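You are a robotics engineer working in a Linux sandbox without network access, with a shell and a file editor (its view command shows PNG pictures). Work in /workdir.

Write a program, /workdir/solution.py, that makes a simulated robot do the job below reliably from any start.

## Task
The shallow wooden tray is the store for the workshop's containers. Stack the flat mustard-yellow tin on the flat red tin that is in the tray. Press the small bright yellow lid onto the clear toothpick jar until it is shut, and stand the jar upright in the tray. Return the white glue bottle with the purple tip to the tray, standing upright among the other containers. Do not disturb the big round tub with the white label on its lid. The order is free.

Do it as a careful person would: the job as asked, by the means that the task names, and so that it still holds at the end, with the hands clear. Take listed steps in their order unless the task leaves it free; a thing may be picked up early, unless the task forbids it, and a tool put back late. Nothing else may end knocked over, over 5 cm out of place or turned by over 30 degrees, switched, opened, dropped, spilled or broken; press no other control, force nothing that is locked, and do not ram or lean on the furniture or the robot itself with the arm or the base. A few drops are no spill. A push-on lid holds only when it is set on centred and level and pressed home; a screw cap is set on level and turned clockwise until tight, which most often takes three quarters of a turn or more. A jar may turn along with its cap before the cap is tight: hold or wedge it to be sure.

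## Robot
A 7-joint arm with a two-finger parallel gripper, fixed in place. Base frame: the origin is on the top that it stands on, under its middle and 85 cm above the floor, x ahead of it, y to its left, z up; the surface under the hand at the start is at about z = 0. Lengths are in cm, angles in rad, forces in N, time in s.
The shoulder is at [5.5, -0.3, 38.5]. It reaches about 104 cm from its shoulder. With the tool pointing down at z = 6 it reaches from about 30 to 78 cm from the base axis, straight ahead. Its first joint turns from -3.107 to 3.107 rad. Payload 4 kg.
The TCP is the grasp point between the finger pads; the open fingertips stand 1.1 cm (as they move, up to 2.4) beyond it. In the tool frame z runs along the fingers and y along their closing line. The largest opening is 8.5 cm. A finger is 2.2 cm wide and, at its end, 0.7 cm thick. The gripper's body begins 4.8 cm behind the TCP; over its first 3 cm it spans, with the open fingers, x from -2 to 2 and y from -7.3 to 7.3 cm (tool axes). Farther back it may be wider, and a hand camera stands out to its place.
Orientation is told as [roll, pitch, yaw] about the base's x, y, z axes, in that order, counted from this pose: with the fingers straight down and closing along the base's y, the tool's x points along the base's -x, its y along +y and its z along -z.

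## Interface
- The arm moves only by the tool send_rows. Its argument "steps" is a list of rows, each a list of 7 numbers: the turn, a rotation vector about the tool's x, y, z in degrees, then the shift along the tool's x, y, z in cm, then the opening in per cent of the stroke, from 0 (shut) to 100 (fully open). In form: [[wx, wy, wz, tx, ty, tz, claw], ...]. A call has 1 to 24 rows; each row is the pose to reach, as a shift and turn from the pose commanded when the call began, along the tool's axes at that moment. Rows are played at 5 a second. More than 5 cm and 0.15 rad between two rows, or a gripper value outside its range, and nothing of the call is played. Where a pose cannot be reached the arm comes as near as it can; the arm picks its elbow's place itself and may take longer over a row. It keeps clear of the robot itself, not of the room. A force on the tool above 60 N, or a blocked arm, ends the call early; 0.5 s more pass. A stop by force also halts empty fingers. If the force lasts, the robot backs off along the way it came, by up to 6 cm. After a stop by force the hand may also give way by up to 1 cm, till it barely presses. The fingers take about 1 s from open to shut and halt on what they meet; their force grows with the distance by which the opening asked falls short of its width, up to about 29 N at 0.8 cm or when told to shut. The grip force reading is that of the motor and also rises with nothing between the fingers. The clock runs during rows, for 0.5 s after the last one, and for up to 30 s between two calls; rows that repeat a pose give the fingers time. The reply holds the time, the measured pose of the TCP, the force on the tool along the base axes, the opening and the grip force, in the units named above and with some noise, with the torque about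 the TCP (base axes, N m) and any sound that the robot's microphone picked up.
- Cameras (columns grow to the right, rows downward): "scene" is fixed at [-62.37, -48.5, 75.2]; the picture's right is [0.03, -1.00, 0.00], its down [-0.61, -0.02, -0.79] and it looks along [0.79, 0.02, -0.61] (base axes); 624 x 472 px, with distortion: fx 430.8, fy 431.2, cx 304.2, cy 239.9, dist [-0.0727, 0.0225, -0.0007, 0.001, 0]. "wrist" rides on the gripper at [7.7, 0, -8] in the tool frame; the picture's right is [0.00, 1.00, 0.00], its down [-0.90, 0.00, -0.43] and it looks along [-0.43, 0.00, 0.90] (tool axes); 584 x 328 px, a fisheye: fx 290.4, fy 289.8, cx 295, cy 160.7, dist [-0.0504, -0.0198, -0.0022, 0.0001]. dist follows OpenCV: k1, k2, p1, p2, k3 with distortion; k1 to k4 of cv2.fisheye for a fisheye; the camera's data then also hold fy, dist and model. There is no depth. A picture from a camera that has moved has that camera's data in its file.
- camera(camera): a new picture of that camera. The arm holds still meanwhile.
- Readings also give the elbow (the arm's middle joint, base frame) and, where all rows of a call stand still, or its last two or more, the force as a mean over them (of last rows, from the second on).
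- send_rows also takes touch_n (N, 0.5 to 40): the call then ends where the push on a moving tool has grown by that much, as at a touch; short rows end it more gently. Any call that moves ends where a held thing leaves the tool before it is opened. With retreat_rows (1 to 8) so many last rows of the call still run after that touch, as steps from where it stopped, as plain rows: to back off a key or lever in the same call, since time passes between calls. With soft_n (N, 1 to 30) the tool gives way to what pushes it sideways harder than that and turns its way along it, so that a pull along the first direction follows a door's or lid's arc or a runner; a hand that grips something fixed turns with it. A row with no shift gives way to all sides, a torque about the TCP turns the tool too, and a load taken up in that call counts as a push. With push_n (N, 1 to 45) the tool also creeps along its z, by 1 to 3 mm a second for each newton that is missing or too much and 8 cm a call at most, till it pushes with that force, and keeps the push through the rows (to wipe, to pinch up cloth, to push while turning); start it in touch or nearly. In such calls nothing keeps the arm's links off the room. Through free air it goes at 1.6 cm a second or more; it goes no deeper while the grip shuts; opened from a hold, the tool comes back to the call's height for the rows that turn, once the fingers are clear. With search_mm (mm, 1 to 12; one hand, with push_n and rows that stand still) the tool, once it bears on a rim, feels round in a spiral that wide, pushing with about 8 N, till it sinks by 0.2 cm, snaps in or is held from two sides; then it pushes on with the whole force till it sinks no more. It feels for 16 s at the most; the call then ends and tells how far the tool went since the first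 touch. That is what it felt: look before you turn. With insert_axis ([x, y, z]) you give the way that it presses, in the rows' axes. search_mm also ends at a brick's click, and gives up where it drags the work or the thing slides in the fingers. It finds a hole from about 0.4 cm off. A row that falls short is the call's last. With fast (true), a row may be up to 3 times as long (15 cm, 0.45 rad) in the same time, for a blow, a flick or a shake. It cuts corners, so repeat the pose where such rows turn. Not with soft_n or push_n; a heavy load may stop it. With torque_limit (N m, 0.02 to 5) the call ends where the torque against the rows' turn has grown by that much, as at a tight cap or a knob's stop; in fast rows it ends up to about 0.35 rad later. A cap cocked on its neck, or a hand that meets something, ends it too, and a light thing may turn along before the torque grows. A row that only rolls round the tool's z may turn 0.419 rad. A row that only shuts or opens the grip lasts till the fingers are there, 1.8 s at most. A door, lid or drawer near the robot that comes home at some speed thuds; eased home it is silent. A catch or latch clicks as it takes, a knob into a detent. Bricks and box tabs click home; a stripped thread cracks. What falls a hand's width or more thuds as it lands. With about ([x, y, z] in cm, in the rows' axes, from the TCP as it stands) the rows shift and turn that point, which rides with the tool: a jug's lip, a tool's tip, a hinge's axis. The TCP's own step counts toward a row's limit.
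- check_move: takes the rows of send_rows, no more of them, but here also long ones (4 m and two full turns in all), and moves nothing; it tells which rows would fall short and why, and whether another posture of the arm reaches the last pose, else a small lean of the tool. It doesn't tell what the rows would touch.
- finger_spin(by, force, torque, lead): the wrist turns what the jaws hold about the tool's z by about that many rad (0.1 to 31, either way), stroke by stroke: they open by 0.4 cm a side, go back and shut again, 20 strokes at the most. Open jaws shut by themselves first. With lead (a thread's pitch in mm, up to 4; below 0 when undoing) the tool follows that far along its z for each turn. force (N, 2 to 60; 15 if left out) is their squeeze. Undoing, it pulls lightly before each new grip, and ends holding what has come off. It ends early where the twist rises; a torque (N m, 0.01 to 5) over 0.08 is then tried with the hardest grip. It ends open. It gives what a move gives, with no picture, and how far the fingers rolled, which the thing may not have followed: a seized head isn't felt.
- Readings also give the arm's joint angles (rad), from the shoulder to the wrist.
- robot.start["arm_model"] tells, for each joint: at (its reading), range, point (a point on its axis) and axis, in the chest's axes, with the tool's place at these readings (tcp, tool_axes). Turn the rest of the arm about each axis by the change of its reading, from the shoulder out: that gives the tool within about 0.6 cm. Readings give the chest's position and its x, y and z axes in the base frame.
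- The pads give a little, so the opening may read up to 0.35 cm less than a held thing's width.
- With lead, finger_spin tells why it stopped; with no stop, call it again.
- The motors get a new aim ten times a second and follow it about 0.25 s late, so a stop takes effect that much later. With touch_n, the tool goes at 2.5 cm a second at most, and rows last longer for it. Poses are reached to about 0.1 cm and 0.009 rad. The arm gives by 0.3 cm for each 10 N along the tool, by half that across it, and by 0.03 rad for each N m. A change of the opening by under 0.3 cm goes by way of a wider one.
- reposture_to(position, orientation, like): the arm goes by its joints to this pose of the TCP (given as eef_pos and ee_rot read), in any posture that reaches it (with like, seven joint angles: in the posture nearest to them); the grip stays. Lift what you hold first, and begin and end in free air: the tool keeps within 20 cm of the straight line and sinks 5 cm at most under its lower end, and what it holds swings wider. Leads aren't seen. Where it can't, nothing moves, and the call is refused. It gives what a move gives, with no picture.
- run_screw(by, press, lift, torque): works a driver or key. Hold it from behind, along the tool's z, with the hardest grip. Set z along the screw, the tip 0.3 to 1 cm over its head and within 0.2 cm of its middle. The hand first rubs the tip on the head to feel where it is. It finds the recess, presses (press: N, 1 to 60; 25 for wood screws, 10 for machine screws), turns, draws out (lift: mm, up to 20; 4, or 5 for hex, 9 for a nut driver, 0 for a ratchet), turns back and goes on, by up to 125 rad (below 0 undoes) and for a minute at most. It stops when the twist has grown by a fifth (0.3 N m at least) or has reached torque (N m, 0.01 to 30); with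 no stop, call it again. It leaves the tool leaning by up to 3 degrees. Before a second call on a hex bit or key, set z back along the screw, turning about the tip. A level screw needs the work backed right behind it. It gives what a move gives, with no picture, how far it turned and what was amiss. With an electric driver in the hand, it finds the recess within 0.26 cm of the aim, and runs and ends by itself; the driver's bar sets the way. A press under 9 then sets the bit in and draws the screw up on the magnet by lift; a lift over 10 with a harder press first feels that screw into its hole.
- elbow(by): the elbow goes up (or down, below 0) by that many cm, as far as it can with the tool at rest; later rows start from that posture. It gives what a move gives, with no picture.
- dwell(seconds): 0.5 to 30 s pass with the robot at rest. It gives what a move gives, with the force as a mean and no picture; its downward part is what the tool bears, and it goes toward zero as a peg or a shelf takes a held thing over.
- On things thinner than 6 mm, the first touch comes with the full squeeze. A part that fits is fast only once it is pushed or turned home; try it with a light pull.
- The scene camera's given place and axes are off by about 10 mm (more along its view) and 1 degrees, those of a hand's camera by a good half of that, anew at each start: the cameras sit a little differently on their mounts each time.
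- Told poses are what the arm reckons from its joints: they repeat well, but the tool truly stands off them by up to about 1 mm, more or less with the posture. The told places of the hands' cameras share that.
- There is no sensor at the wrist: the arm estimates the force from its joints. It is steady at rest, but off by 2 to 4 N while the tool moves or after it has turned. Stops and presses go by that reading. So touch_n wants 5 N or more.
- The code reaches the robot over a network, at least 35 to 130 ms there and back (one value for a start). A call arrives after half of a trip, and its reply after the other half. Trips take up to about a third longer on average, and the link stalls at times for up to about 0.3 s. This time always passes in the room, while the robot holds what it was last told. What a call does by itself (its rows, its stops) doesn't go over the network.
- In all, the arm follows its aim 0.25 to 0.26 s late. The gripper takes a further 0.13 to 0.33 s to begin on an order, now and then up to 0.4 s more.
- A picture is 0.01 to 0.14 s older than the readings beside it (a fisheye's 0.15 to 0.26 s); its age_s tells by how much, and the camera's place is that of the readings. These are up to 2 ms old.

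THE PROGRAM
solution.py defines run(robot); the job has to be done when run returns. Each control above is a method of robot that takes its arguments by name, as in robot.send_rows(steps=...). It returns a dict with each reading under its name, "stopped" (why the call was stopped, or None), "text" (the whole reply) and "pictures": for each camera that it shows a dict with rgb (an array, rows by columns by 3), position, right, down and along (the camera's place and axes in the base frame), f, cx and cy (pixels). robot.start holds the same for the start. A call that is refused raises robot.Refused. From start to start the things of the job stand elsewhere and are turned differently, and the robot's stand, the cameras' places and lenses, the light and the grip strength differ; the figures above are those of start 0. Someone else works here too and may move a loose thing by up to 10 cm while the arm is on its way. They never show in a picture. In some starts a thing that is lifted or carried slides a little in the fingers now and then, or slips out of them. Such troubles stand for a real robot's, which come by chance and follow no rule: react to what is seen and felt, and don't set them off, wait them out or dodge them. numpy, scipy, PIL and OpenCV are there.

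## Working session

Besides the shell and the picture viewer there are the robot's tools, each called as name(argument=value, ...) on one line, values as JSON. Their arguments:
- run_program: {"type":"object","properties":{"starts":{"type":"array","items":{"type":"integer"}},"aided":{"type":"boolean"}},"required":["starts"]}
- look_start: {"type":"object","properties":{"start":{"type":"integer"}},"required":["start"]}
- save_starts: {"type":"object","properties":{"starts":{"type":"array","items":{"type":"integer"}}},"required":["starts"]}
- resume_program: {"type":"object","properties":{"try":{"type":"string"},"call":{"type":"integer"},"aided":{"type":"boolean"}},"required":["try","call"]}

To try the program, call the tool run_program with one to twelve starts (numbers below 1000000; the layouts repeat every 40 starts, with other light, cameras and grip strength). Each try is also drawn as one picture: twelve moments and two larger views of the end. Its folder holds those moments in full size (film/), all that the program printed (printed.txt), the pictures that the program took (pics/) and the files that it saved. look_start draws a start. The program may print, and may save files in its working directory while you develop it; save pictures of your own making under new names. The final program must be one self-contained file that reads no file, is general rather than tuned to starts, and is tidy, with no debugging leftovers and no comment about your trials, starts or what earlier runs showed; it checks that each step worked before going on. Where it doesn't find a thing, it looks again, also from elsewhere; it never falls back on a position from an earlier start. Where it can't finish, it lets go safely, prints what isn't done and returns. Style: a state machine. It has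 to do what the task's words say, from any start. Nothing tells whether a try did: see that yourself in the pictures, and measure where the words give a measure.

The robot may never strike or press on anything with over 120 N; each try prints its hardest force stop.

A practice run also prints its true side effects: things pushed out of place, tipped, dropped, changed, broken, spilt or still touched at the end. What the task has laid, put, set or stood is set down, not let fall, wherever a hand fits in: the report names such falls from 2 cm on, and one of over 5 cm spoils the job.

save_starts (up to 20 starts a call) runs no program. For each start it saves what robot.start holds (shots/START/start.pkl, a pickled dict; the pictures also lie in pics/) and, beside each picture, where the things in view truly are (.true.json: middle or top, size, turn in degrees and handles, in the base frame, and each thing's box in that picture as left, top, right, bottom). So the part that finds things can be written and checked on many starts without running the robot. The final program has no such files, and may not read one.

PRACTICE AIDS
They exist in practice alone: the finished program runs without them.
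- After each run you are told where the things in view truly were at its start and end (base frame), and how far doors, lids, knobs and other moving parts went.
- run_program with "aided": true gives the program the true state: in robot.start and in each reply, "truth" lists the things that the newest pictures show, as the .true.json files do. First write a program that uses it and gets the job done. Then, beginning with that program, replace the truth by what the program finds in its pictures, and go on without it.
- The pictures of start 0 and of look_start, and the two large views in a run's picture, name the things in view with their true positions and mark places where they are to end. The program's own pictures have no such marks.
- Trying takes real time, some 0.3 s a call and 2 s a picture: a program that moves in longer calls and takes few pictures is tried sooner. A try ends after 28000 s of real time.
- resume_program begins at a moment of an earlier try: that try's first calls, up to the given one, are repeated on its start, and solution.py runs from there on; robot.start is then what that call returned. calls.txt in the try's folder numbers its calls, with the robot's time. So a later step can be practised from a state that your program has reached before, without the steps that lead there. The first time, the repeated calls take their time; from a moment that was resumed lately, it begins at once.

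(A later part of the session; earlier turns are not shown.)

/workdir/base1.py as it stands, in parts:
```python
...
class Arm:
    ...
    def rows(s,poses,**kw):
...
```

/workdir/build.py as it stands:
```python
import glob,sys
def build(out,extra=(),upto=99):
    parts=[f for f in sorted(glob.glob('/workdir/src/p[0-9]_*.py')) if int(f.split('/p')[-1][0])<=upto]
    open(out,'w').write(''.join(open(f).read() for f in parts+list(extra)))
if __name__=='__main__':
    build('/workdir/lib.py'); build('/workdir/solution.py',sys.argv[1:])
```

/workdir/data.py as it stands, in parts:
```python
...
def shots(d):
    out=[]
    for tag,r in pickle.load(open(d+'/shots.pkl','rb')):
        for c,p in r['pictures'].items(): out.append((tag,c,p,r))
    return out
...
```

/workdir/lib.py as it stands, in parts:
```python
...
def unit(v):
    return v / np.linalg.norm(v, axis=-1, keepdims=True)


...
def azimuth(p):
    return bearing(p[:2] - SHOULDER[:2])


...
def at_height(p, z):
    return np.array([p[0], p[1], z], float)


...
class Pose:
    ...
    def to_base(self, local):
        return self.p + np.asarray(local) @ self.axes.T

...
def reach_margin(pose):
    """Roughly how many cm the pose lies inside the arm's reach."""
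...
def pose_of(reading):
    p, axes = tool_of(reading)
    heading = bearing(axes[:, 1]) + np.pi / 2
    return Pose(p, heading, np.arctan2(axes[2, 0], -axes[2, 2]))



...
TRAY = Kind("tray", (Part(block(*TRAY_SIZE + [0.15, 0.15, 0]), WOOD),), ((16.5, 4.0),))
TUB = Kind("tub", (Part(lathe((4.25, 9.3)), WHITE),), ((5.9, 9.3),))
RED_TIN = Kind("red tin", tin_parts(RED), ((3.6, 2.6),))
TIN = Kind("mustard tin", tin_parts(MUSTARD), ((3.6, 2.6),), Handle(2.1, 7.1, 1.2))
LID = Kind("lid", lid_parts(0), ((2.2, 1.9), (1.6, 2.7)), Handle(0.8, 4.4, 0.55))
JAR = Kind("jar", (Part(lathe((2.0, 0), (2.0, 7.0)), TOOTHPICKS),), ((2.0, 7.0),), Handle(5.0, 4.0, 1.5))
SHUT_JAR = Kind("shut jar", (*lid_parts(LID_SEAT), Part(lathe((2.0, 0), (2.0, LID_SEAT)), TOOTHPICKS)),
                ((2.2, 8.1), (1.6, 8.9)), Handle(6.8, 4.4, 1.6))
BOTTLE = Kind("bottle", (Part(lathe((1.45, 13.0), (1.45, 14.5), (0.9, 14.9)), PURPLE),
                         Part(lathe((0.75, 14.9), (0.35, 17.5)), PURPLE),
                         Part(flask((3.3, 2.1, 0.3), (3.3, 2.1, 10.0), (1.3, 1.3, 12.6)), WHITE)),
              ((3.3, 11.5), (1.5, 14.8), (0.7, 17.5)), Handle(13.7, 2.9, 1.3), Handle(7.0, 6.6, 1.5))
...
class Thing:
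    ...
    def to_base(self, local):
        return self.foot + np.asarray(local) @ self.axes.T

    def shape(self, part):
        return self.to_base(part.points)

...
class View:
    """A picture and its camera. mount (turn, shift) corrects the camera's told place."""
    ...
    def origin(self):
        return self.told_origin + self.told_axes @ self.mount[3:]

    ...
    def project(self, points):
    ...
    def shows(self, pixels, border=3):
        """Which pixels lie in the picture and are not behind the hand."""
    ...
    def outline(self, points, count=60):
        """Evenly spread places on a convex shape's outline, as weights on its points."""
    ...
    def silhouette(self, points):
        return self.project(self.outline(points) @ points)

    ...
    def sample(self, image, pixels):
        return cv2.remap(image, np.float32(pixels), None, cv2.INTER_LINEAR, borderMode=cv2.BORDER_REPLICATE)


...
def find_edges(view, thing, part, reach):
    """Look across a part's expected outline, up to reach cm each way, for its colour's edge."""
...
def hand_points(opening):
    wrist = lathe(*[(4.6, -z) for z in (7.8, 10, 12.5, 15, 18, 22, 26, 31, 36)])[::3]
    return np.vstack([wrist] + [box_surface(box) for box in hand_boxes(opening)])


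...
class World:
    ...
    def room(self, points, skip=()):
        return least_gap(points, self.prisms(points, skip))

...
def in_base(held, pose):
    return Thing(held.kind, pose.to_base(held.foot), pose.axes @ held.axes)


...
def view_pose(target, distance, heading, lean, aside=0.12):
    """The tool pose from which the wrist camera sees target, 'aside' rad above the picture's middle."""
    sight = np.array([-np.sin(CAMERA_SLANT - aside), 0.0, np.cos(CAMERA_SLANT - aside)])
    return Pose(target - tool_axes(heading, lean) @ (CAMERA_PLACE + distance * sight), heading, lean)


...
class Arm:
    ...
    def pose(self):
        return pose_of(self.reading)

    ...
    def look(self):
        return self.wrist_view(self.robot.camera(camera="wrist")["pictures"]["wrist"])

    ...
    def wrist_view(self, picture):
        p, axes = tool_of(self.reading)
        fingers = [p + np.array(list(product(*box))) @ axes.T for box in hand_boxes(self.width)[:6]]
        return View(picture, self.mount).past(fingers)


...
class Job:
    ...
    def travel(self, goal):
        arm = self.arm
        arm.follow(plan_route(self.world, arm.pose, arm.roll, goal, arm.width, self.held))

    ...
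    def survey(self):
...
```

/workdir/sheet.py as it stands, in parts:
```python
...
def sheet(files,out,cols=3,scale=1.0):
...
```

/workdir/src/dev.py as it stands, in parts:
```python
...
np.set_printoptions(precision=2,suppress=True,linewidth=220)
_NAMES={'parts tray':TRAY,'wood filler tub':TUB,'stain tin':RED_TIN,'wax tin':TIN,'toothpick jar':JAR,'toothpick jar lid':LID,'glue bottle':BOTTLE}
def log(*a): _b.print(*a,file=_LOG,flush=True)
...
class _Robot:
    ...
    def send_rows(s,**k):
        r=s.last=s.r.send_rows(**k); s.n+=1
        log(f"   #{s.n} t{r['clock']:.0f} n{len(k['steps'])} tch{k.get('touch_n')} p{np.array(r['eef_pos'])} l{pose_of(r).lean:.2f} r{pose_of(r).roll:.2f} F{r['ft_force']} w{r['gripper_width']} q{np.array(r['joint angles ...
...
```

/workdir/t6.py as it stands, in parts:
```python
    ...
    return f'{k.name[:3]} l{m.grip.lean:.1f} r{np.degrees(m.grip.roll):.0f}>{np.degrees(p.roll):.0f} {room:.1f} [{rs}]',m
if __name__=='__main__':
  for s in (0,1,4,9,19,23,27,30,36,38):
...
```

```bash
cd /workdir && cut -c1-175 runs/008_start2/log.txt | head -90; echo ...; grep -n "APPROACH bottle" -A50 runs/008_start2/log.txt | cut -c1-175
```

```text
SURVEY None
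   #1 pic0
   #2 pic1
   #3 t2 n6 tchNone p[  7.11 -49.6   31.84] l0.00 r-1.74 F[1.7, 0.0, -1.4] w8.52 q[-1.4   0.52  0.24  1.47 -0.12  1.18 -1.63]  
   #4 t4 n7 tchNone p[  1.38 -50.28  35.83] l-0.00 r-1.39 F[0.1, 1.6, -0.4] w8.52 q[-1.54  0.5   0.21  1.35 -0.11  1.3  -1.3 ]  
   #5 pic2
   #6 t10 n23 tchNone p[  7.19 -55.43  35.72] l-0.01 r-0.01 F[1.9, 1.6, 1.0] w8.52 q[-1.63  0.64 -0.16  1.13  0.1   1.39 -0.07]  
   #7 pic3
   #8 t15 n23 tchNone p[ 12.81 -49.91  35.83] l0.00 r1.39 F[1.3, 1.3, 2.3] w8.52 q[-1.75  0.56 -0.53  1.34  0.28  1.31  1.18]  
   #9 pic4
   #10 t19 n9 tchNone p[ 13.42 -45.56  15.42] l-0.00 r1.42 F[2.9, 2.4, 3.5] w8.52 q[-1.69  0.74 -0.43  1.77  0.44  0.73  1.03]  
   #11 pic5
   #12 t24 n22 tchNone p[ 14.04 -44.98  15.43] l0.00 r-0.00 F[3.7, -0.1, 1.8] w8.52 q[-1.47  0.68 -0.11  1.8   0.11  0.66 -0.1 ]  
   #13 pic6
   #14 t29 n22 tchNone p[ 14.77 -45.31  15.44] l0.00 r-1.41 F[-1.4, 1.7, 1.5] w8.52 q[-1.23  0.69  0.23  1.8  -0.23  0.68 -1.21]  
   #15 pic7
  = tray [  7.02 -50.08   0.  ] tilt0.00 err[ 0.02 -0.08] tub [  0.42 -47.63   0.4 ] tilt0.00 err[-0.08 -0.13] red tin [ 13.97 -45.59   0.4 ] tilt0.00 err[-0.03 -0.09] mustard
  mount [-0.39  0.25 -0.3 ] [-0.53 -0.39  0.15]
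CHOOSE None
APPROACH mustard tin
   #16 t32 n3 tchNone p[ 14.77 -45.31  15.46] l0.00 r-1.41 F[-1.6, 1.8, 1.2] w8.52 q[-1.23  0.69  0.23  1.8  -0.23  0.68 -1.21]  
   #17 t35 n12 tchNone p[ -0.23 -27.91  16.93] l-0.01 r-1.40 F[0.8, -0.3, 0.2] w8.52 q[-1.55  0.42  0.33  2.35 -0.34  0.42 -1.03]  
   #18 pic8 [0.0, -28.0, 1.2] tilt 0
      rec mustard tin 1 (array([ -0.01, -28.06,   0.  ]), 0.0, 1.0)
   #19 t37 n6 tchNone p[ -0.01 -28.03   5.23] l0.00 r-1.41 F[1.5, 0.7, -0.8] w8.52 q[-1.82  0.81 -0.05  2.4  -0.52 -0.08 -0.88]  
   #20 pic9 [0.0, -28.0, 1.2] tilt 0
      rec mustard tin 1 (array([  0.  , -28.05,   0.  ]), 0.0, 0.88)
   #21 t38 n3 tchNone p[ -0.02 -28.04   5.13] l-0.00 r-1.40 F[0.2, 1.0, 0.7] w8.52 q[-1.81  0.81 -0.04  2.39 -0.52 -0.06 -0.88]  
   #22 t40 n6 tch8.0 p[  0.05 -28.11   2.55] l-0.00 r-1.41 F[-1.1, -0.1, -2.6] w8.52 q[-1.85  0.9  -0.09  2.37 -0.51 -0.15 -0.88]  
   #23 t41 n3 tchNone p[ -0.06 -28.09   2.57] l-0.00 r-1.40 F[-0.5, 0.1, -1.5] w8.52 q[-1.85  0.9  -0.09  2.37 -0.51 -0.15 -0.88]  
   #24 t42 n3 tchNone p[  0.05 -27.99   2.49] l0.00 r-1.41 F[-1.3, -0.7, -0.2] w8.52 q[-1.86  0.91 -0.1   2.38 -0.48 -0.17 -0.91]  
   #25 t44 n3 tchNone p[  0.03 -28.11   2.51] l-0.00 r-1.41 F[-1.3, -2.0, 0.4] w8.52 q[-1.86  0.91 -0.1   2.37 -0.48 -0.15 -0.91]  
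   #26 t45 n3 tchNone p[ -0.04 -27.97   2.51] l-0.00 r-1.41 F[-0.4, -1.6, -0.8] w8.52 q[-1.87  0.91 -0.1   2.38 -0.48 -0.16 -0.91]  
  = mustard tin [  0.   -28.05   0.  ] tilt0.00 err[ 0.   -0.05]
GRASP mustard tin
   #27 pic10 [0.0, -28.0, 1.2] tilt 0
   #28 t46 n3 tchNone p[ -0.03 -27.95   2.56] l-0.01 r-1.40 F[-0.8, -0.6, -0.5] w7.21 q[-1.86  0.91 -0.1   2.38 -0.48 -0.15 -0.9 ]  
   #30 pic11 [0.0, -28.0, 1.2] tilt 0
   #31 t50 n6 tchNone p[ -0.04 -28.02   4.09] l-0.00 r-1.40 F[-0.4, -0.8, -3.4] w7.21 q[-1.84  0.85 -0.07  2.38 -0.49 -0.1  -0.9 ]  
CARRY mustard tin
   #32 t54 n19 tchNone p[ 16.42 -41.3    7.95] l-0.00 r-0.78 F[0.2, 0.4, -0.8] w7.21 q[-1.29  0.8   0.06  1.94 -0.12  0.41 -0.66]  
   #33 pic12 [16.5, -41.3, 6.6] tilt 0
!! The mustard tin has slid by 0.2 cm in the fingers.
  = red tin [ 13.97 -45.59   0.4 ] tilt0.00 err[-0.03 -0.09]
CARRY mustard tin
   #34 t56 n5 tchNone p[ 16.5  -41.33   8.03] l-0.02 r-0.77 F[0.5, 0.1, -0.7] w7.21 q[-1.3   0.8   0.05  1.92 -0.12  0.44 -0.65]  
   #35 pic13 [16.6, -41.3, 6.7] tilt 1
      rec red tin 1 (array([ 13.96, -45.62,   0.4 ]), 0.0, 1.0)
   #36 t58 n8 tchNone p[ 14.   -45.5    6.65] l-0.02 r-0.69 F[1.5, -0.1, -3.6] w7.21 q[-1.38  0.87  0.05  1.79 -0.11  0.5  -0.59]  
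  = red tin [ 13.96 -45.62   0.4 ] tilt0.00 err[-0.04 -0.12]
SET_DOWN mustard tin
   #37 t61 n11 tch6.0 p[ 13.98 -45.6    5.51] l-0.02 r-0.70 F[-1.0, 0.7, 1.4] w7.21 q[-1.37  0.9   0.06  1.79 -0.11  0.47 -0.6 ]  stopped in row 8: the force on the tool chang
   #38 t63 n3 tchNone p[ 14.03 -45.54   5.52] l-0.02 r-0.71 F[-2.0, -0.7, 1.4] w8.52 q[-1.37  0.9   0.06  1.79 -0.11  0.47 -0.6 ]  
   #39 t64 n4 tchNone p[ 13.98 -45.6    8.2 ] l-0.02 r-0.70 F[-0.6, 1.3, 1.9] w8.52 q[-1.37  0.84  0.06  1.8  -0.11  0.52 -0.59]  
INSPECT mustard tin
   #40 t66 n6 tchNone p[ 14.   -45.5   19.99] l-0.00 r-0.70 F[-1.7, 0.3, -0.1] w8.52 q[-1.33  0.61  0.11  1.75 -0.09  0.79 -0.62]  
   #41 pic14 [14.0, -45.6, 4.2] tilt 0
   #42 t70 n18 tchNone p[ 13.06 -44.29  15.14] l0.00 r0.41 F[0.3, 0.6, 2.1] w8.52 q[-1.52  0.68 -0.15  1.83  0.15  0.64  0.28]  
   #43 pic15 [14.0, -45.6, 4.2] tilt 0
      rec mustard tin 2 (array([ 14.04, -45.75,   3.  ]), 0.0, 1.0)
  = mustard tin [ 14.04 -45.75   3.  ] tilt0.00 err[ 0.04 -0.15]
CHOOSE mustard tin
APPROACH lid
   #44 t72 n3 tchNone p[ 13.07 -44.29  15.15] l0.00 r0.41 F[0.0, -0.2, 3.0] w6.6 q[-1.52  0.68 -0.15  1.83  0.15  0.64  0.28]  
   #45 t76 n14 tchNone p[ 16.89 -71.9   16.71] l0.10 r0.00 F[-0.7, -0.2, 3.9] w6.6 q[-1.43  1.18 -0.04  0.61  0.04  1.24 -0.01]  
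   #46 pic16 [17.0, -73.0, 1.4] tilt 0
      rec lid 1 (array([ 16.96, -73.  ,   0.  ]), 0.0, 1.0)
   #47 t77 n6 tchNone p[ 16.2  -67.58   7.27] l0.10 r-0.00 F[0.0, 0.1, 3.3] w6.6 q[-1.45  1.17 -0.06  0.97  0.07  0.9  -0.04]  
   #48 pic17 [17.0, -73.0, 1.4] tilt 0
      rec lid 1 None
!! approach: the lid is not seen where it was
RECOVER lid
   #49 t79 n3 tchNone p[ 16.2  -67.58   7.26] l0.10 r-0.00 F[-0.6, -0.3, 2.8] w6.6 q[-1.45  1.17 -0.06  0.97  0.07  0.9  -0.04]  
   #50 t81 n9 tchNone p[ 16.17 -67.58  17.18] l0.10 r-0.00 F[-1.7, 2.1, 3.5] w6.6 q[-1.45  1.04 -0.06  0.92  0.06  1.09 -0.03]  
INSPECT lid
   #51 t83 n6 tchNone p[ 16.76 -71.46  16.77] l0.11 r-0.00 F[0.6, 1.5, 3.6] w6.6 q[-1.44  1.16 -0.05  0.66  0.05  1.22 -0.02]  
   #52 pic18 [17.0, -73.0, 1.4] tilt 0
   #53 t87 n18 tchNone p[ 14.43 -72.15  11.82] l0.10 r1.13 F[-0.4, -1.2, 5.4] w6.6 q[-1.53  1.33 -0.21  0.45  0.12  1.33  1.13]  
   #54 pic19 [17.0, -73.0, 1.4] tilt 0
      rec lid 2 (array([ 16.98, -73.02,   0.  ]), 0.0, 0.85)
  = lid [ 16.98 -73.02   0.  ] tilt0.00 err[-0.02 -0.02]
CHOOSE lid
APPROACH lid
   #55 t89 n3 tchNone p[ 14.43 -72.16  11.84] l0.10 r1.13 F[-0.5, -1.1, 5.0] w6.6 q[-1.53  1.33 -0.21  0.45  0.12  1.33  1.13]  
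   #56 t93 n18 tchNone p[ 16.79 -71.53  16.67] l0.10 r0.00 F[0.9, 0.8, 1.0] w6.6 q[-1.44  1.17 -0.05  0.64  0.05  1.23 -0.02]  
   #57 pic20 [17.0, -73.0, 1.4] tilt 0
      rec lid 1 (array([ 16.95, -72.99,   0.  ]), 0.0, 1.0)
   #58 t95 n6 tchNone p[ 16.15 -67.55   7.25] l0.10 r0.00 F[0.0, 1.1, 3.3] w6.6 q[-1.44  1.17 -0.04  0.97  0.05  0.9  -0.02]  
   #59 pic21 [17.0, -73.0, 1.4] tilt 0
      rec lid 1 None
...
263:APPROACH bottle
264-   #154 t247 n3 tchNone p[ 14.47 -72.14  11.78] l0.10 r1.14 F[1.1, -1.5, 3.0] w5.08 q[-1.54  1.32 -0.21  0.47  0.12  1.32  1.14]  
265-   #155 t252 n24 tchNone p[ 11.48 -81.18  27.11] l0.50 r-0.00 F[1.1, 0.4, 5.2] w5.12 q[-1.52  1.02 -0.04  0.76  0.04  0.86 -0.02]  
266-   #156 pic56 [12.3, -87.9, 8.8] tilt 0
267-      rec bottle 1 (array([ 12.29, -88.  ,   0.  ]), 0.0, 0.82)
268-   #157 t255 n7 tchNone p[ 12.26 -87.4   21.34] l0.60 r-0.01 F[1.3, 0.7, 4.3] w5.12 q[-1.5   1.21 -0.02  0.57  0.03  0.76 -0.02]  
269-   #158 pic57 [12.3, -87.9, 8.8] tilt 0
270-      rec bottle 1 (array([ 12.23, -87.81,   0.  ]), 0.0, 0.87)
271-   #159 t256 n3 tchNone p[ 12.23 -87.19  21.42] l0.60 r0.00 F[0.9, 1.0, 4.3] w5.12 q[-1.51  1.2  -0.03  0.59  0.03  0.75 -0.01]  
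272-   #160 t257 n3 tchNone p[ 12.13 -87.12  21.27] l0.60 r-0.01 F[0.1, 2.1, 4.7] w5.12 q[-1.51  1.2  -0.03  0.58  0.03  0.76 -0.01]  
273-   #161 t258 n3 tchNone p[ 12.21 -87.18  21.39] l0.60 r0.00 F[0.1, 0.6, 3.4] w5.08 q[-1.51  1.2  -0.03  0.59  0.03  0.75 -0.01]  
274-   #162 t260 n3 tchNone p[ 12.22 -87.18  21.41] l0.60 r-0.01 F[0.7, 0.3, 4.9] w5.12 q[-1.5   1.2  -0.02  0.59  0.03  0.75 -0.02]  
275-   #163 t263 n14 tch8.0 p[ 12.19 -87.16  14.66] l0.60 r-0.01 F[0.4, -0.9, -0.2] w5.08 q[-1.51  1.27 -0.02  0.64  0.02  0.62 -0.02]  
276-   #164 t264 n3 tchNone p[ 12.2  -87.17  14.67] l0.60 r0.00 F[-0.4, -1.2, -0.7] w5.12 q[-1.51  1.28 -0.02  0.64  0.03  0.63 -0.01]  
277-   #165 t265 n3 tchNone p[ 12.14 -87.19  14.54] l0.60 r-0.01 F[-1.2, 0.3, 0.7] w5.12 q[-1.5   1.28 -0.01  0.64  0.03  0.63 -0.02]  
278-   #166 t267 n3 tchNone p[ 12.15 -87.19  14.66] l0.60 r-0.01 F[-0.6, 0.5, 0.6] w5.12 q[-1.5   1.28 -0.01  0.64  0.03  0.63 -0.02]  
279-  = bottle [ 12.23 -87.81   0.  ] tilt0.00 err[-0.07  0.09]
280-GRASP bottle
281-   #167 pic58 [12.3, -87.9, 8.8] tilt 0
282-   #168 t268 n3 tchNone p[ 12.2  -87.18  14.79] l0.60 r-0.01 F[-1.2, 0.6, 0.8] w2.92 q[-1.51  1.27 -0.02  0.64  0.03  0.62 -0.02]  
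283-   #170 pic59 [12.3, -87.9, 8.8] tilt 0
284-   #171 t272 n5 tchNone p[ 12.2  -87.14  16.2 ] l0.60 r-0.01 F[-0.8, 0.2, -3.5] w2.92 q[-1.51  1.25 -0.02  0.64  0.02  0.65 -0.02]  
285-CARRY bottle
286-   #172 t277 n24 tchNone p[ 12.97 -53.33  19.67] l0.60 r0.00 F[-0.9, -1.4, -4.6] w2.92 q[-1.44  0.58  0.01  2.13  0.04 -0.16 -0.03]  
287-   #173 t278 n4 tchNone p[ 13.03 -53.37  16.42] l0.61 r0.00 F[-0.1, -0.2, -3.2] w2.92 q[-1.44  0.67  0.01  2.15  0.04 -0.28 -0.03]  
288-   #174 pic60 [13.2, -54.1, 10.4] tilt 0
289-!! The bottle has slid by 0.8 cm in the fingers.
290-  =
291-CARRY bottle
292-!! carry: there is no room to set the bottle down
293-RECOVER bottle
294-LEAVE bottle
295-   #175 t281 n24 tch6.0 p[ 12.98 -53.36  15.19] l0.61 r0.00 F[-2.3, 0.4, 0.0] w2.92 q[-1.44  0.7   0.01  2.15  0.04 -0.32 -0.03]  stopped in row 7: the force on the tool c
296-   #176 t283 n3 tchNone p[ 13.02 -53.34  15.18] l0.61 r0.00 F[-1.1, 0.3, 1.0] w5.08 q[-1.44  0.7   0.01  2.15  0.04 -0.32 -0.03]  
297-   #177 t285 n7 tchNone p[ 13.01 -53.31  22.67] l0.61 r0.00 F[0.1, -1.5, 0.8] w5.08 q[-1.45  0.51 -0.01  2.11  0.05 -0.09 -0.04]  
298-   #178 t287 n7 tchNone p[ 13.05 -53.34  29.99] l0.61 r0.00 F[-0.8, -1.1, -0.3] w5.08 q[-1.48  0.35 -0.04  2.03  0.04  0.15 -0.04]  
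299-!! Not done: the lid is not shut on the jar.
300-!! Not done: the shut jar does not stand in the tray.
301-!! Not done: the glue bottle does not stand in the tray.
302-END ['lid', 'shut jar', 'bottle'] 9.767331123
```

```bash
cd /workdir && cat > ov.py <<'E'
"""overlay tool: python ov.py rundir idx... (draws believed things and held thing)"""
import sys,pickle
from lib import *
np.set_printoptions(precision=2,suppress=True,linewidth=200)
KINDS={k.name:k for k in (TRAY,TUB,RED_TIN,TIN,LID,JAR,SHUT_JAR,BOTTLE)}
NAMES={'parts tray':TRAY,'wood filler tub':TUB,'stain tin':RED_TIN,'wax tin':TIN,'toothpick jar':JAR,'toothpick jar lid':LID,'glue bottle':BOTTLE}
def load(run): return pickle.load(open(run+'/shots.pkl','rb'))
def view_of(s,mount=None):
    if s['camera']=='scene': return View(s['picture'],np.zeros(6))
    a=Arm.__new__(Arm); a.reading=s['reading']; a.mount=s['mount'].copy() if mount is None else mount
    return a.wrist_view(s['picture'])
def things_of(s):
    T={KINDS[n]:Thing(KINDS[n],*v) for n,v in s['things'].items()}
    if s['held']: h=s['held']; T[KINDS[h[0]]]=in_base(Thing(KINDS[h[0]],h[1],h[2]),pose_of(s['reading']))
    return T
def truth_of(s): return {NAMES[t['name']]:t for t in s['truth'] or [] if 'centre' in t and t['name'] in NAMES}
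def draw(v,things,scale=1.0,label='',gain=1.2,edges=False):
    im=cv2.resize(np.uint8(np.clip(v.rgb[:,:,::-1]*255*gain,0,255)),None,fx=scale,fy=scale,interpolation=cv2.INTER_CUBIC)
    for c in cv2.findContours(v.blocked,cv2.RETR_LIST,cv2.CHAIN_APPROX_NONE)[0]: cv2.polylines(im,[np.int32(c*scale)],True,(255,100,0),1)
    for t in things:
        if not v.shows(v.project(t.mark),-60)[0] and t.kind is not TRAY and np.linalg.norm(t.mark-v.origin)>20: continue
        for p in t.kind.parts:
            for q in v.silhouette(t.shape(p)): cv2.circle(im,tuple(np.int32(np.round((q+.5)*scale-.5))),1,(0,255,0) if p.colour else (255,255,0),-1)
            if edges and p.colour:
                for q in find_edges(v,t,p,0.4).pixels: cv2.circle(im,tuple(np.int32(np.round((q+.5)*scale-.5))),1,(0,0,255),-1)
    cv2.putText(im,label,(5,18),0,0.6,(0,0,255),2); return im
def save(ims,cols=3):
    H=max(i.shape[0] for i in ims); W=max(i.shape[1] for i in ims)
    ims=[np.pad(i,((0,H-i.shape[0]),(0,W-i.shape[1]),(0,0))) for i in ims]
    while len(ims)%cols: ims.append(ims[0]*0)
    cv2.imwrite('/workdir/v/sheet.png',np.vstack([np.hstack(ims[i:i+cols]) for i in range(0,len(ims),cols)]))
if __name__=='__main__':
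    S=load(sys.argv[1]); idx=list(map(int,sys.argv[2:])); sc=1.5 if len(idx)<=4 else 1.0
    save([draw(view_of(S[i]),things_of(S[i]).values(),sc,f"{i} {S[i]['state']} {S[i]['subject']}") for i in idx],2 if len(idx)<=4 else 3)
E
python ov.py runs/008_start2 12 17 19 57 59 60
```

```text
(no output)
```

View /workdir/v/sheet.png

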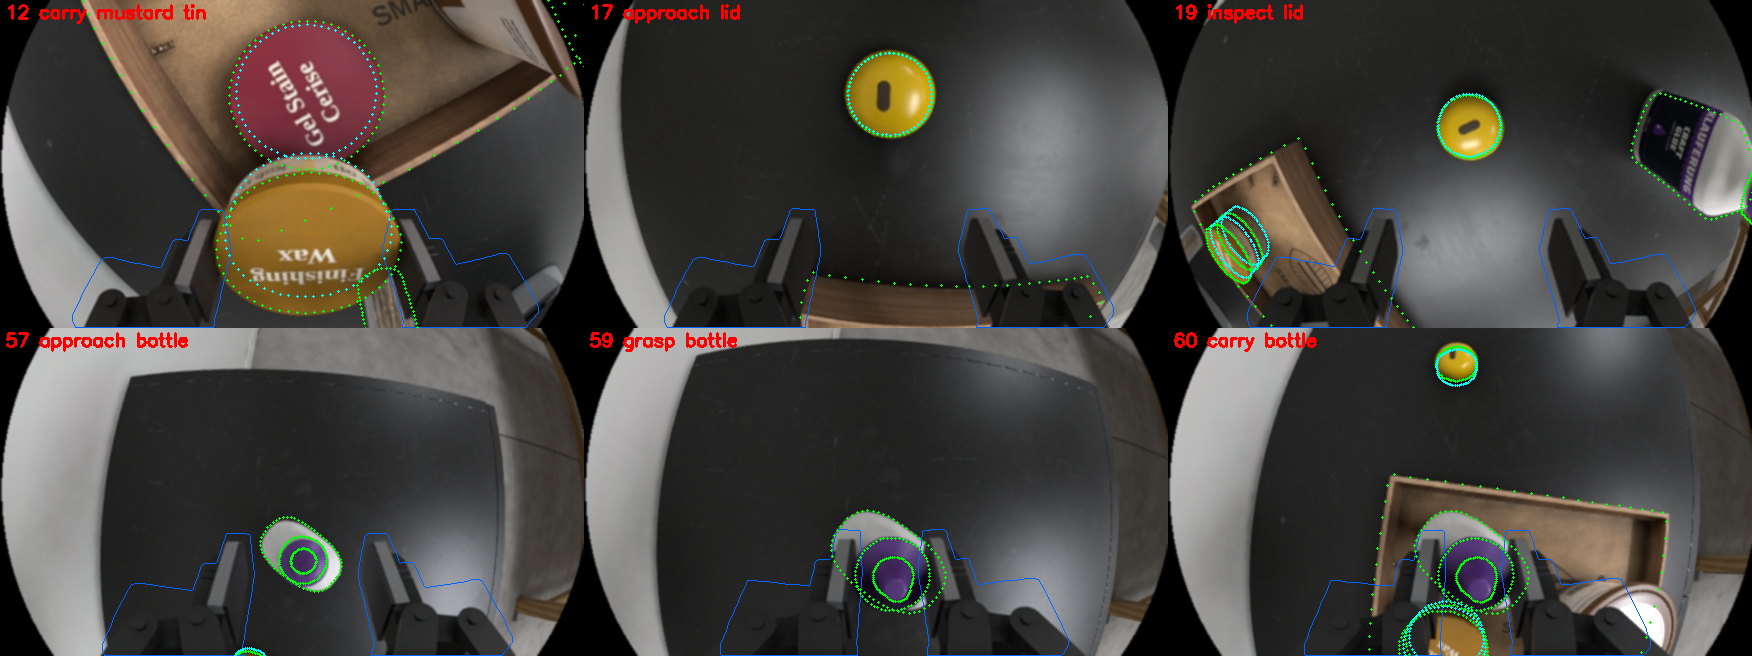

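```bash
cd /workdir && cat > src/exp1.py <<'E'

def run(robot):
    j=_CUR['job']=Job(_Robot(robot)); a=j.arm
    j.survey(); T=j.things; _CUR['state']='exp'
    # side views
    for k,z,d in ((LID,1.4,11),(BOTTLE,15,14)):
        t=at_height(T[k].foot,z)
        for lean in (0.0,-0.3,-0.55,-0.75) if k is LID else (0.5,0.9,1.2,1.5):
            for roll in np.radians((0,40,-40,80,-80,120,-120,150,-150)):
                p=view_pose(t,d+(3 if k is LID else 0),azimuth(t)+roll,lean,0.0); P=p.to_base(hand_points(8.5))
                if reach_margin(p)>0.5 and P[:,2].min()>0.6 and j.world.room(P)>1:
                    try: j.travel(p); j.subject=k; a.look(); break
                    except Setback as e: log(e)
    # repeatability
    g=Pose(at_height(T[JAR].foot,16),azimuth(T[JAR].foot),0.); j.travel(g); R=a.aim; c=a.pose.p.copy(); c0=c.copy(); r=robot
    def mv(d,n=1,hold=2,**k):
        nonlocal c
        d=np.array(d,float); rows=[[0,0,0,*((d*(i+1)/n)@R),100] for i in range(n)]; rows+=hold*[rows[-1]]
        o=r.send_rows(steps=np.array(rows).tolist(),**k); c=c+d; log('MV',d,n,hold,k,'err',np.array(o['eef_pos'])-c,o['ee_rot'])
    for i in range(3): mv([0,0,0])
    for i in range(6): mv([0,0,-0.3])
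    for i in range(4): mv([0.05,0,0])
    for i in range(4): mv([0,0.05,0])
    for i in range(4): mv([0.01,0,0])
    for i in range(4): mv([0,0,2],4); mv([0,0,-2],10)
    for i in range(3): mv([0,0,2],4); mv([0,0,-2],10,0,touch_n=14)
    _pk.dump(_SHOTS,open('shots.pkl','wb'))
E
python build.py src/dev.py src/exp1.py
```

```text
(no output)
```

run_program(starts=[5], aided=true)

```text
start 5: the program ran to its end; ended at 132 s after 68 calls; force stops 0; side effects: none; picture: runs/009_start5/film.png
truly, at the start (base frame, cm): wax tin middle [19.8, -19.8, 1.2], turned -45.0 degrees; stain tin middle [42.1, -22.3, 1.6], turned -45.0 degrees; toothpick jar middle [31.1, -8.5, 3.5], turned -45.0 degrees; parts tray top [40.3, -30.4, 0.4], turned -45.0 degrees; glue bottle middle [39.5, -50.8, 8.8], turned 29.0 degrees; wood filler tub middle [34.0, -33.2, 4.8], turned -45.0 degrees; lid middle [34.0, -33.2, 9.2], turned -45.0 degrees; wax tin lid middle [19.8, -19.8, 2.2], turned -45.0 degrees; parts tray middle [40.3, -30.4, 2.0], turned -45.0 degrees
truly, at the end (base frame, cm): wax tin middle [19.8, -19.8, 1.2], turned -45.0 degrees; stain tin middle [42.1, -22.3, 1.6], turned -45.0 degrees; toothpick jar middle [31.1, -8.5, 3.5], turned -45.0 degrees; parts tray top [40.3, -30.4, 0.4], turned -45.0 degrees; glue bottle middle [39.5, -50.8, 8.8], turned 29.0 degrees; wood filler tub middle [34.0, -33.2, 4.8], turned -45.0 degrees; toothpick middle [30.2, -8.2, 3.6], turned 159.0 degrees; toothpick middle [30.4, -7.6, 3.6], turned 34.0 degrees; toothpick middle [30.7, -7.4, 3.5], turned 18.0 degrees; toothpick middle [30.3, -7.9, 3.5], turned 143.0 degrees; toothpick middle [29.9, -7.9, 3.6], turned 50.0 degrees; wax tin lid middle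 [19.8, -19.8, 2.2], turned -45.0 degrees; stain tin lid middle [42.1, -22.3, 2.5], turned -45.0 degrees; lid middle [34.0, -33.2, 9.2], turned -45.0 degrees; parts tray middle [40.3, -30.4, 2.0], turned -45.0 degrees; pickup spring middle [50.2, -22.9, 0.6], turned 27.0 degrees
```

```bash
cd /workdir && grep "^MV" runs/009_start5/log.txt; cat > m7.py <<'E'
from ov import *
S=load('runs/009_start5'); ims=[]
for s in S[8:]:
    v=view_of(s); k=KINDS[s['subject']]; t=things_of(s)[k]; c=t.foot; z=1.4 if k is LID else 14.5; h=3 if k is LID else 4
    n=unit(c[:2]-v.origin[:2]); tt=np.array([n[1],-n[0],0]); ray=unit(at_height(c,z)-v.origin); up=np.cross(tt,ray); up*=np.sign(up[2])
    u,w=np.meshgrid(np.linspace(-h,h,420),np.linspace(h,-h,420)); P=at_height(c,z)+u[...,None]*tt+w[...,None]*up
    im=np.uint8(np.clip(v.sample(v.rgb,v.project(P.reshape(-1,3)).reshape(420,420,2))[:,:,::-1]*330,0,255)).copy()
    for p in k.parts:
        Q=t.shape(p); Q=v.outline(Q)@Q; r=Q-v.origin; Q=v.origin+r*((at_height(c,z)-v.origin)@ray/(r@ray))[:,None]-at_height(c,z)
        for q in Q: cv2.circle(im,(int((q@tt+h)/2/h*419),int((h-q@up)/2/h*419)),1,(0,255,0),-1)
    cv2.putText(im,f'{np.degrees(np.arccos(-ray[2])):.0f} deg',(5,18),0,0.6,(0,0,255),2); ims.append(im)
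save(ims,4)
E
python m7.py
```

```text
MV [0. 0. 0.] 1 2 {} err [ 0.02 -0.01  0.01] [-0.002, -0.002, 2.808]
MV [0. 0. 0.] 1 2 {} err [ 0.02 -0.01  0.01] [-0.002, -0.002, 2.808]
MV [0. 0. 0.] 1 2 {} err [ 0.02 -0.01  0.01] [-0.002, -0.002, 2.808]
MV [ 0.   0.  -0.3] 1 2 {} err [ 0.05  0.   -0.04] [-0.002, -0.002, 2.808]
MV [ 0.   0.  -0.3] 1 2 {} err [0.04 0.02 0.04] [-0.002, -0.002, 2.808]
MV [ 0.   0.  -0.3] 1 2 {} err [-0.01 -0.03 -0.02] [-0.002, -0.002, 2.808]
MV [ 0.   0.  -0.3] 1 2 {} err [-0.01 -0.04  0.  ] [-0.002, -0.002, 2.808]
MV [ 0.   0.  -0.3] 1 2 {} err [ 0.   -0.04 -0.01] [-0.002, -0.002, 2.808]
MV [ 0.   0.  -0.3] 1 2 {} err [-0.01  0.   -0.01] [-0.002, -0.002, 2.808]
MV [0.05 0.   0.  ] 1 2 {} err [0.04 0.01 0.  ] [-0.002, -0.002, 2.808]
MV [0.05 0.   0.  ] 1 2 {} err [-0.01  0.01  0.  ] [-0.002, -0.002, 2.808]
MV [0.05 0.   0.  ] 1 2 {} err [ 0.05  0.06 -0.03] [-0.002, -0.002, 2.808]
MV [0.05 0.   0.  ] 1 2 {} err [-0.    0.06 -0.03] [-0.002, -0.002, 2.808]
MV [0.   0.05 0.  ] 1 2 {} err [-0.    0.01 -0.03] [-0.002, -0.002, 2.808]
MV [0.   0.05 0.  ] 1 2 {} err [ 0.09 -0.02 -0.01] [-0.002, -0.002, 2.808]
MV [0.   0.05 0.  ] 1 2 {} err [ 0.05  0.03 -0.01] [-0.002, -0.002, 2.808]
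MV [0.   0.05 0.  ] 1 2 {} err [ 0.05 -0.02 -0.02] [-0.002, -0.002, 2.808]
MV [0.01 0.   0.  ] 1 2 {} err [ 0.04 -0.02 -0.02] [-0.002, -0.002, 2.808]
MV [0.01 0.   0.  ] 1 2 {} err [ 0.03 -0.02 -0.02] [-0.002, -0.002, 2.808]
MV [0.01 0.   0.  ] 1 2 {} err [ 0.02 -0.02 -0.02] [-0.002, -0.002, 2.808]
MV [0.01 0.   0.  ] 1 2 {} err [ 0.01 -0.02 -0.02] [-0.002, -0.002, 2.808]
MV [0. 0. 2.] 4 2 {} err [ 0.03 -0.    0.  ] [-0.002, -0.002, 2.808]
MV [ 0.  0. -2.] 10 2 {} err [ 0.04 -0.    0.01] [-0.002, -0.002, 2.808]
MV [0. 0. 2.] 4 2 {} err [ 0.07 -0.   -0.03] [-0.002, -0.002, 2.808]
MV [ 0.  0. -2.] 10 2 {} err [ 0.04 -0.   -0.02] [-0.002, -0.002, 2.808]
MV [0. 0. 2.] 4 2 {} err [-0.02  0.01  0.01] [-0.002, -0.002, 2.808]
MV [ 0.  0. -2.] 10 2 {} err [ 0.05 -0.   -0.06] [-0.002, -0.002, 2.808]
MV [0. 0. 2.] 4 2 {} err [-0.01  0.02 -0.02] [-0.002, -0.002, 2.808]
MV [ 0.  0. -2.] 10 2 {} err [ 0.03 -0.02 -0.01] [-0.002, -0.002, 2.808]
MV [0. 0. 2.] 4 2 {} err [-0.01 -0.   -0.02] [-0.002, -0.002, 2.808]
MV [ 0.  0. -2.] 10 0 {'touch_n': 14} err [-0.01  0.03 -0.04] [-0.002, -0.002, 2.806]
MV [0. 0. 2.] 4 2 {} err [-0.02  0.05 -0.03] [-0.002, -0.002, 2.808]
MV [ 0.  0. -2.] 10 0 {'touch_n': 14} err [0.07 0.01 0.03] [-0.002, -0.002, 2.808]
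MV [0. 0. 2.] 4 2 {} err [-0.01  0.03 -0.05] [-0.002, -0.002, 2.808]
MV [ 0.  0. -2.] 10 0 {'touch_n': 14} err [-0.01 -0.   -0.02] [-0.002, -0.002, 2.806]
```

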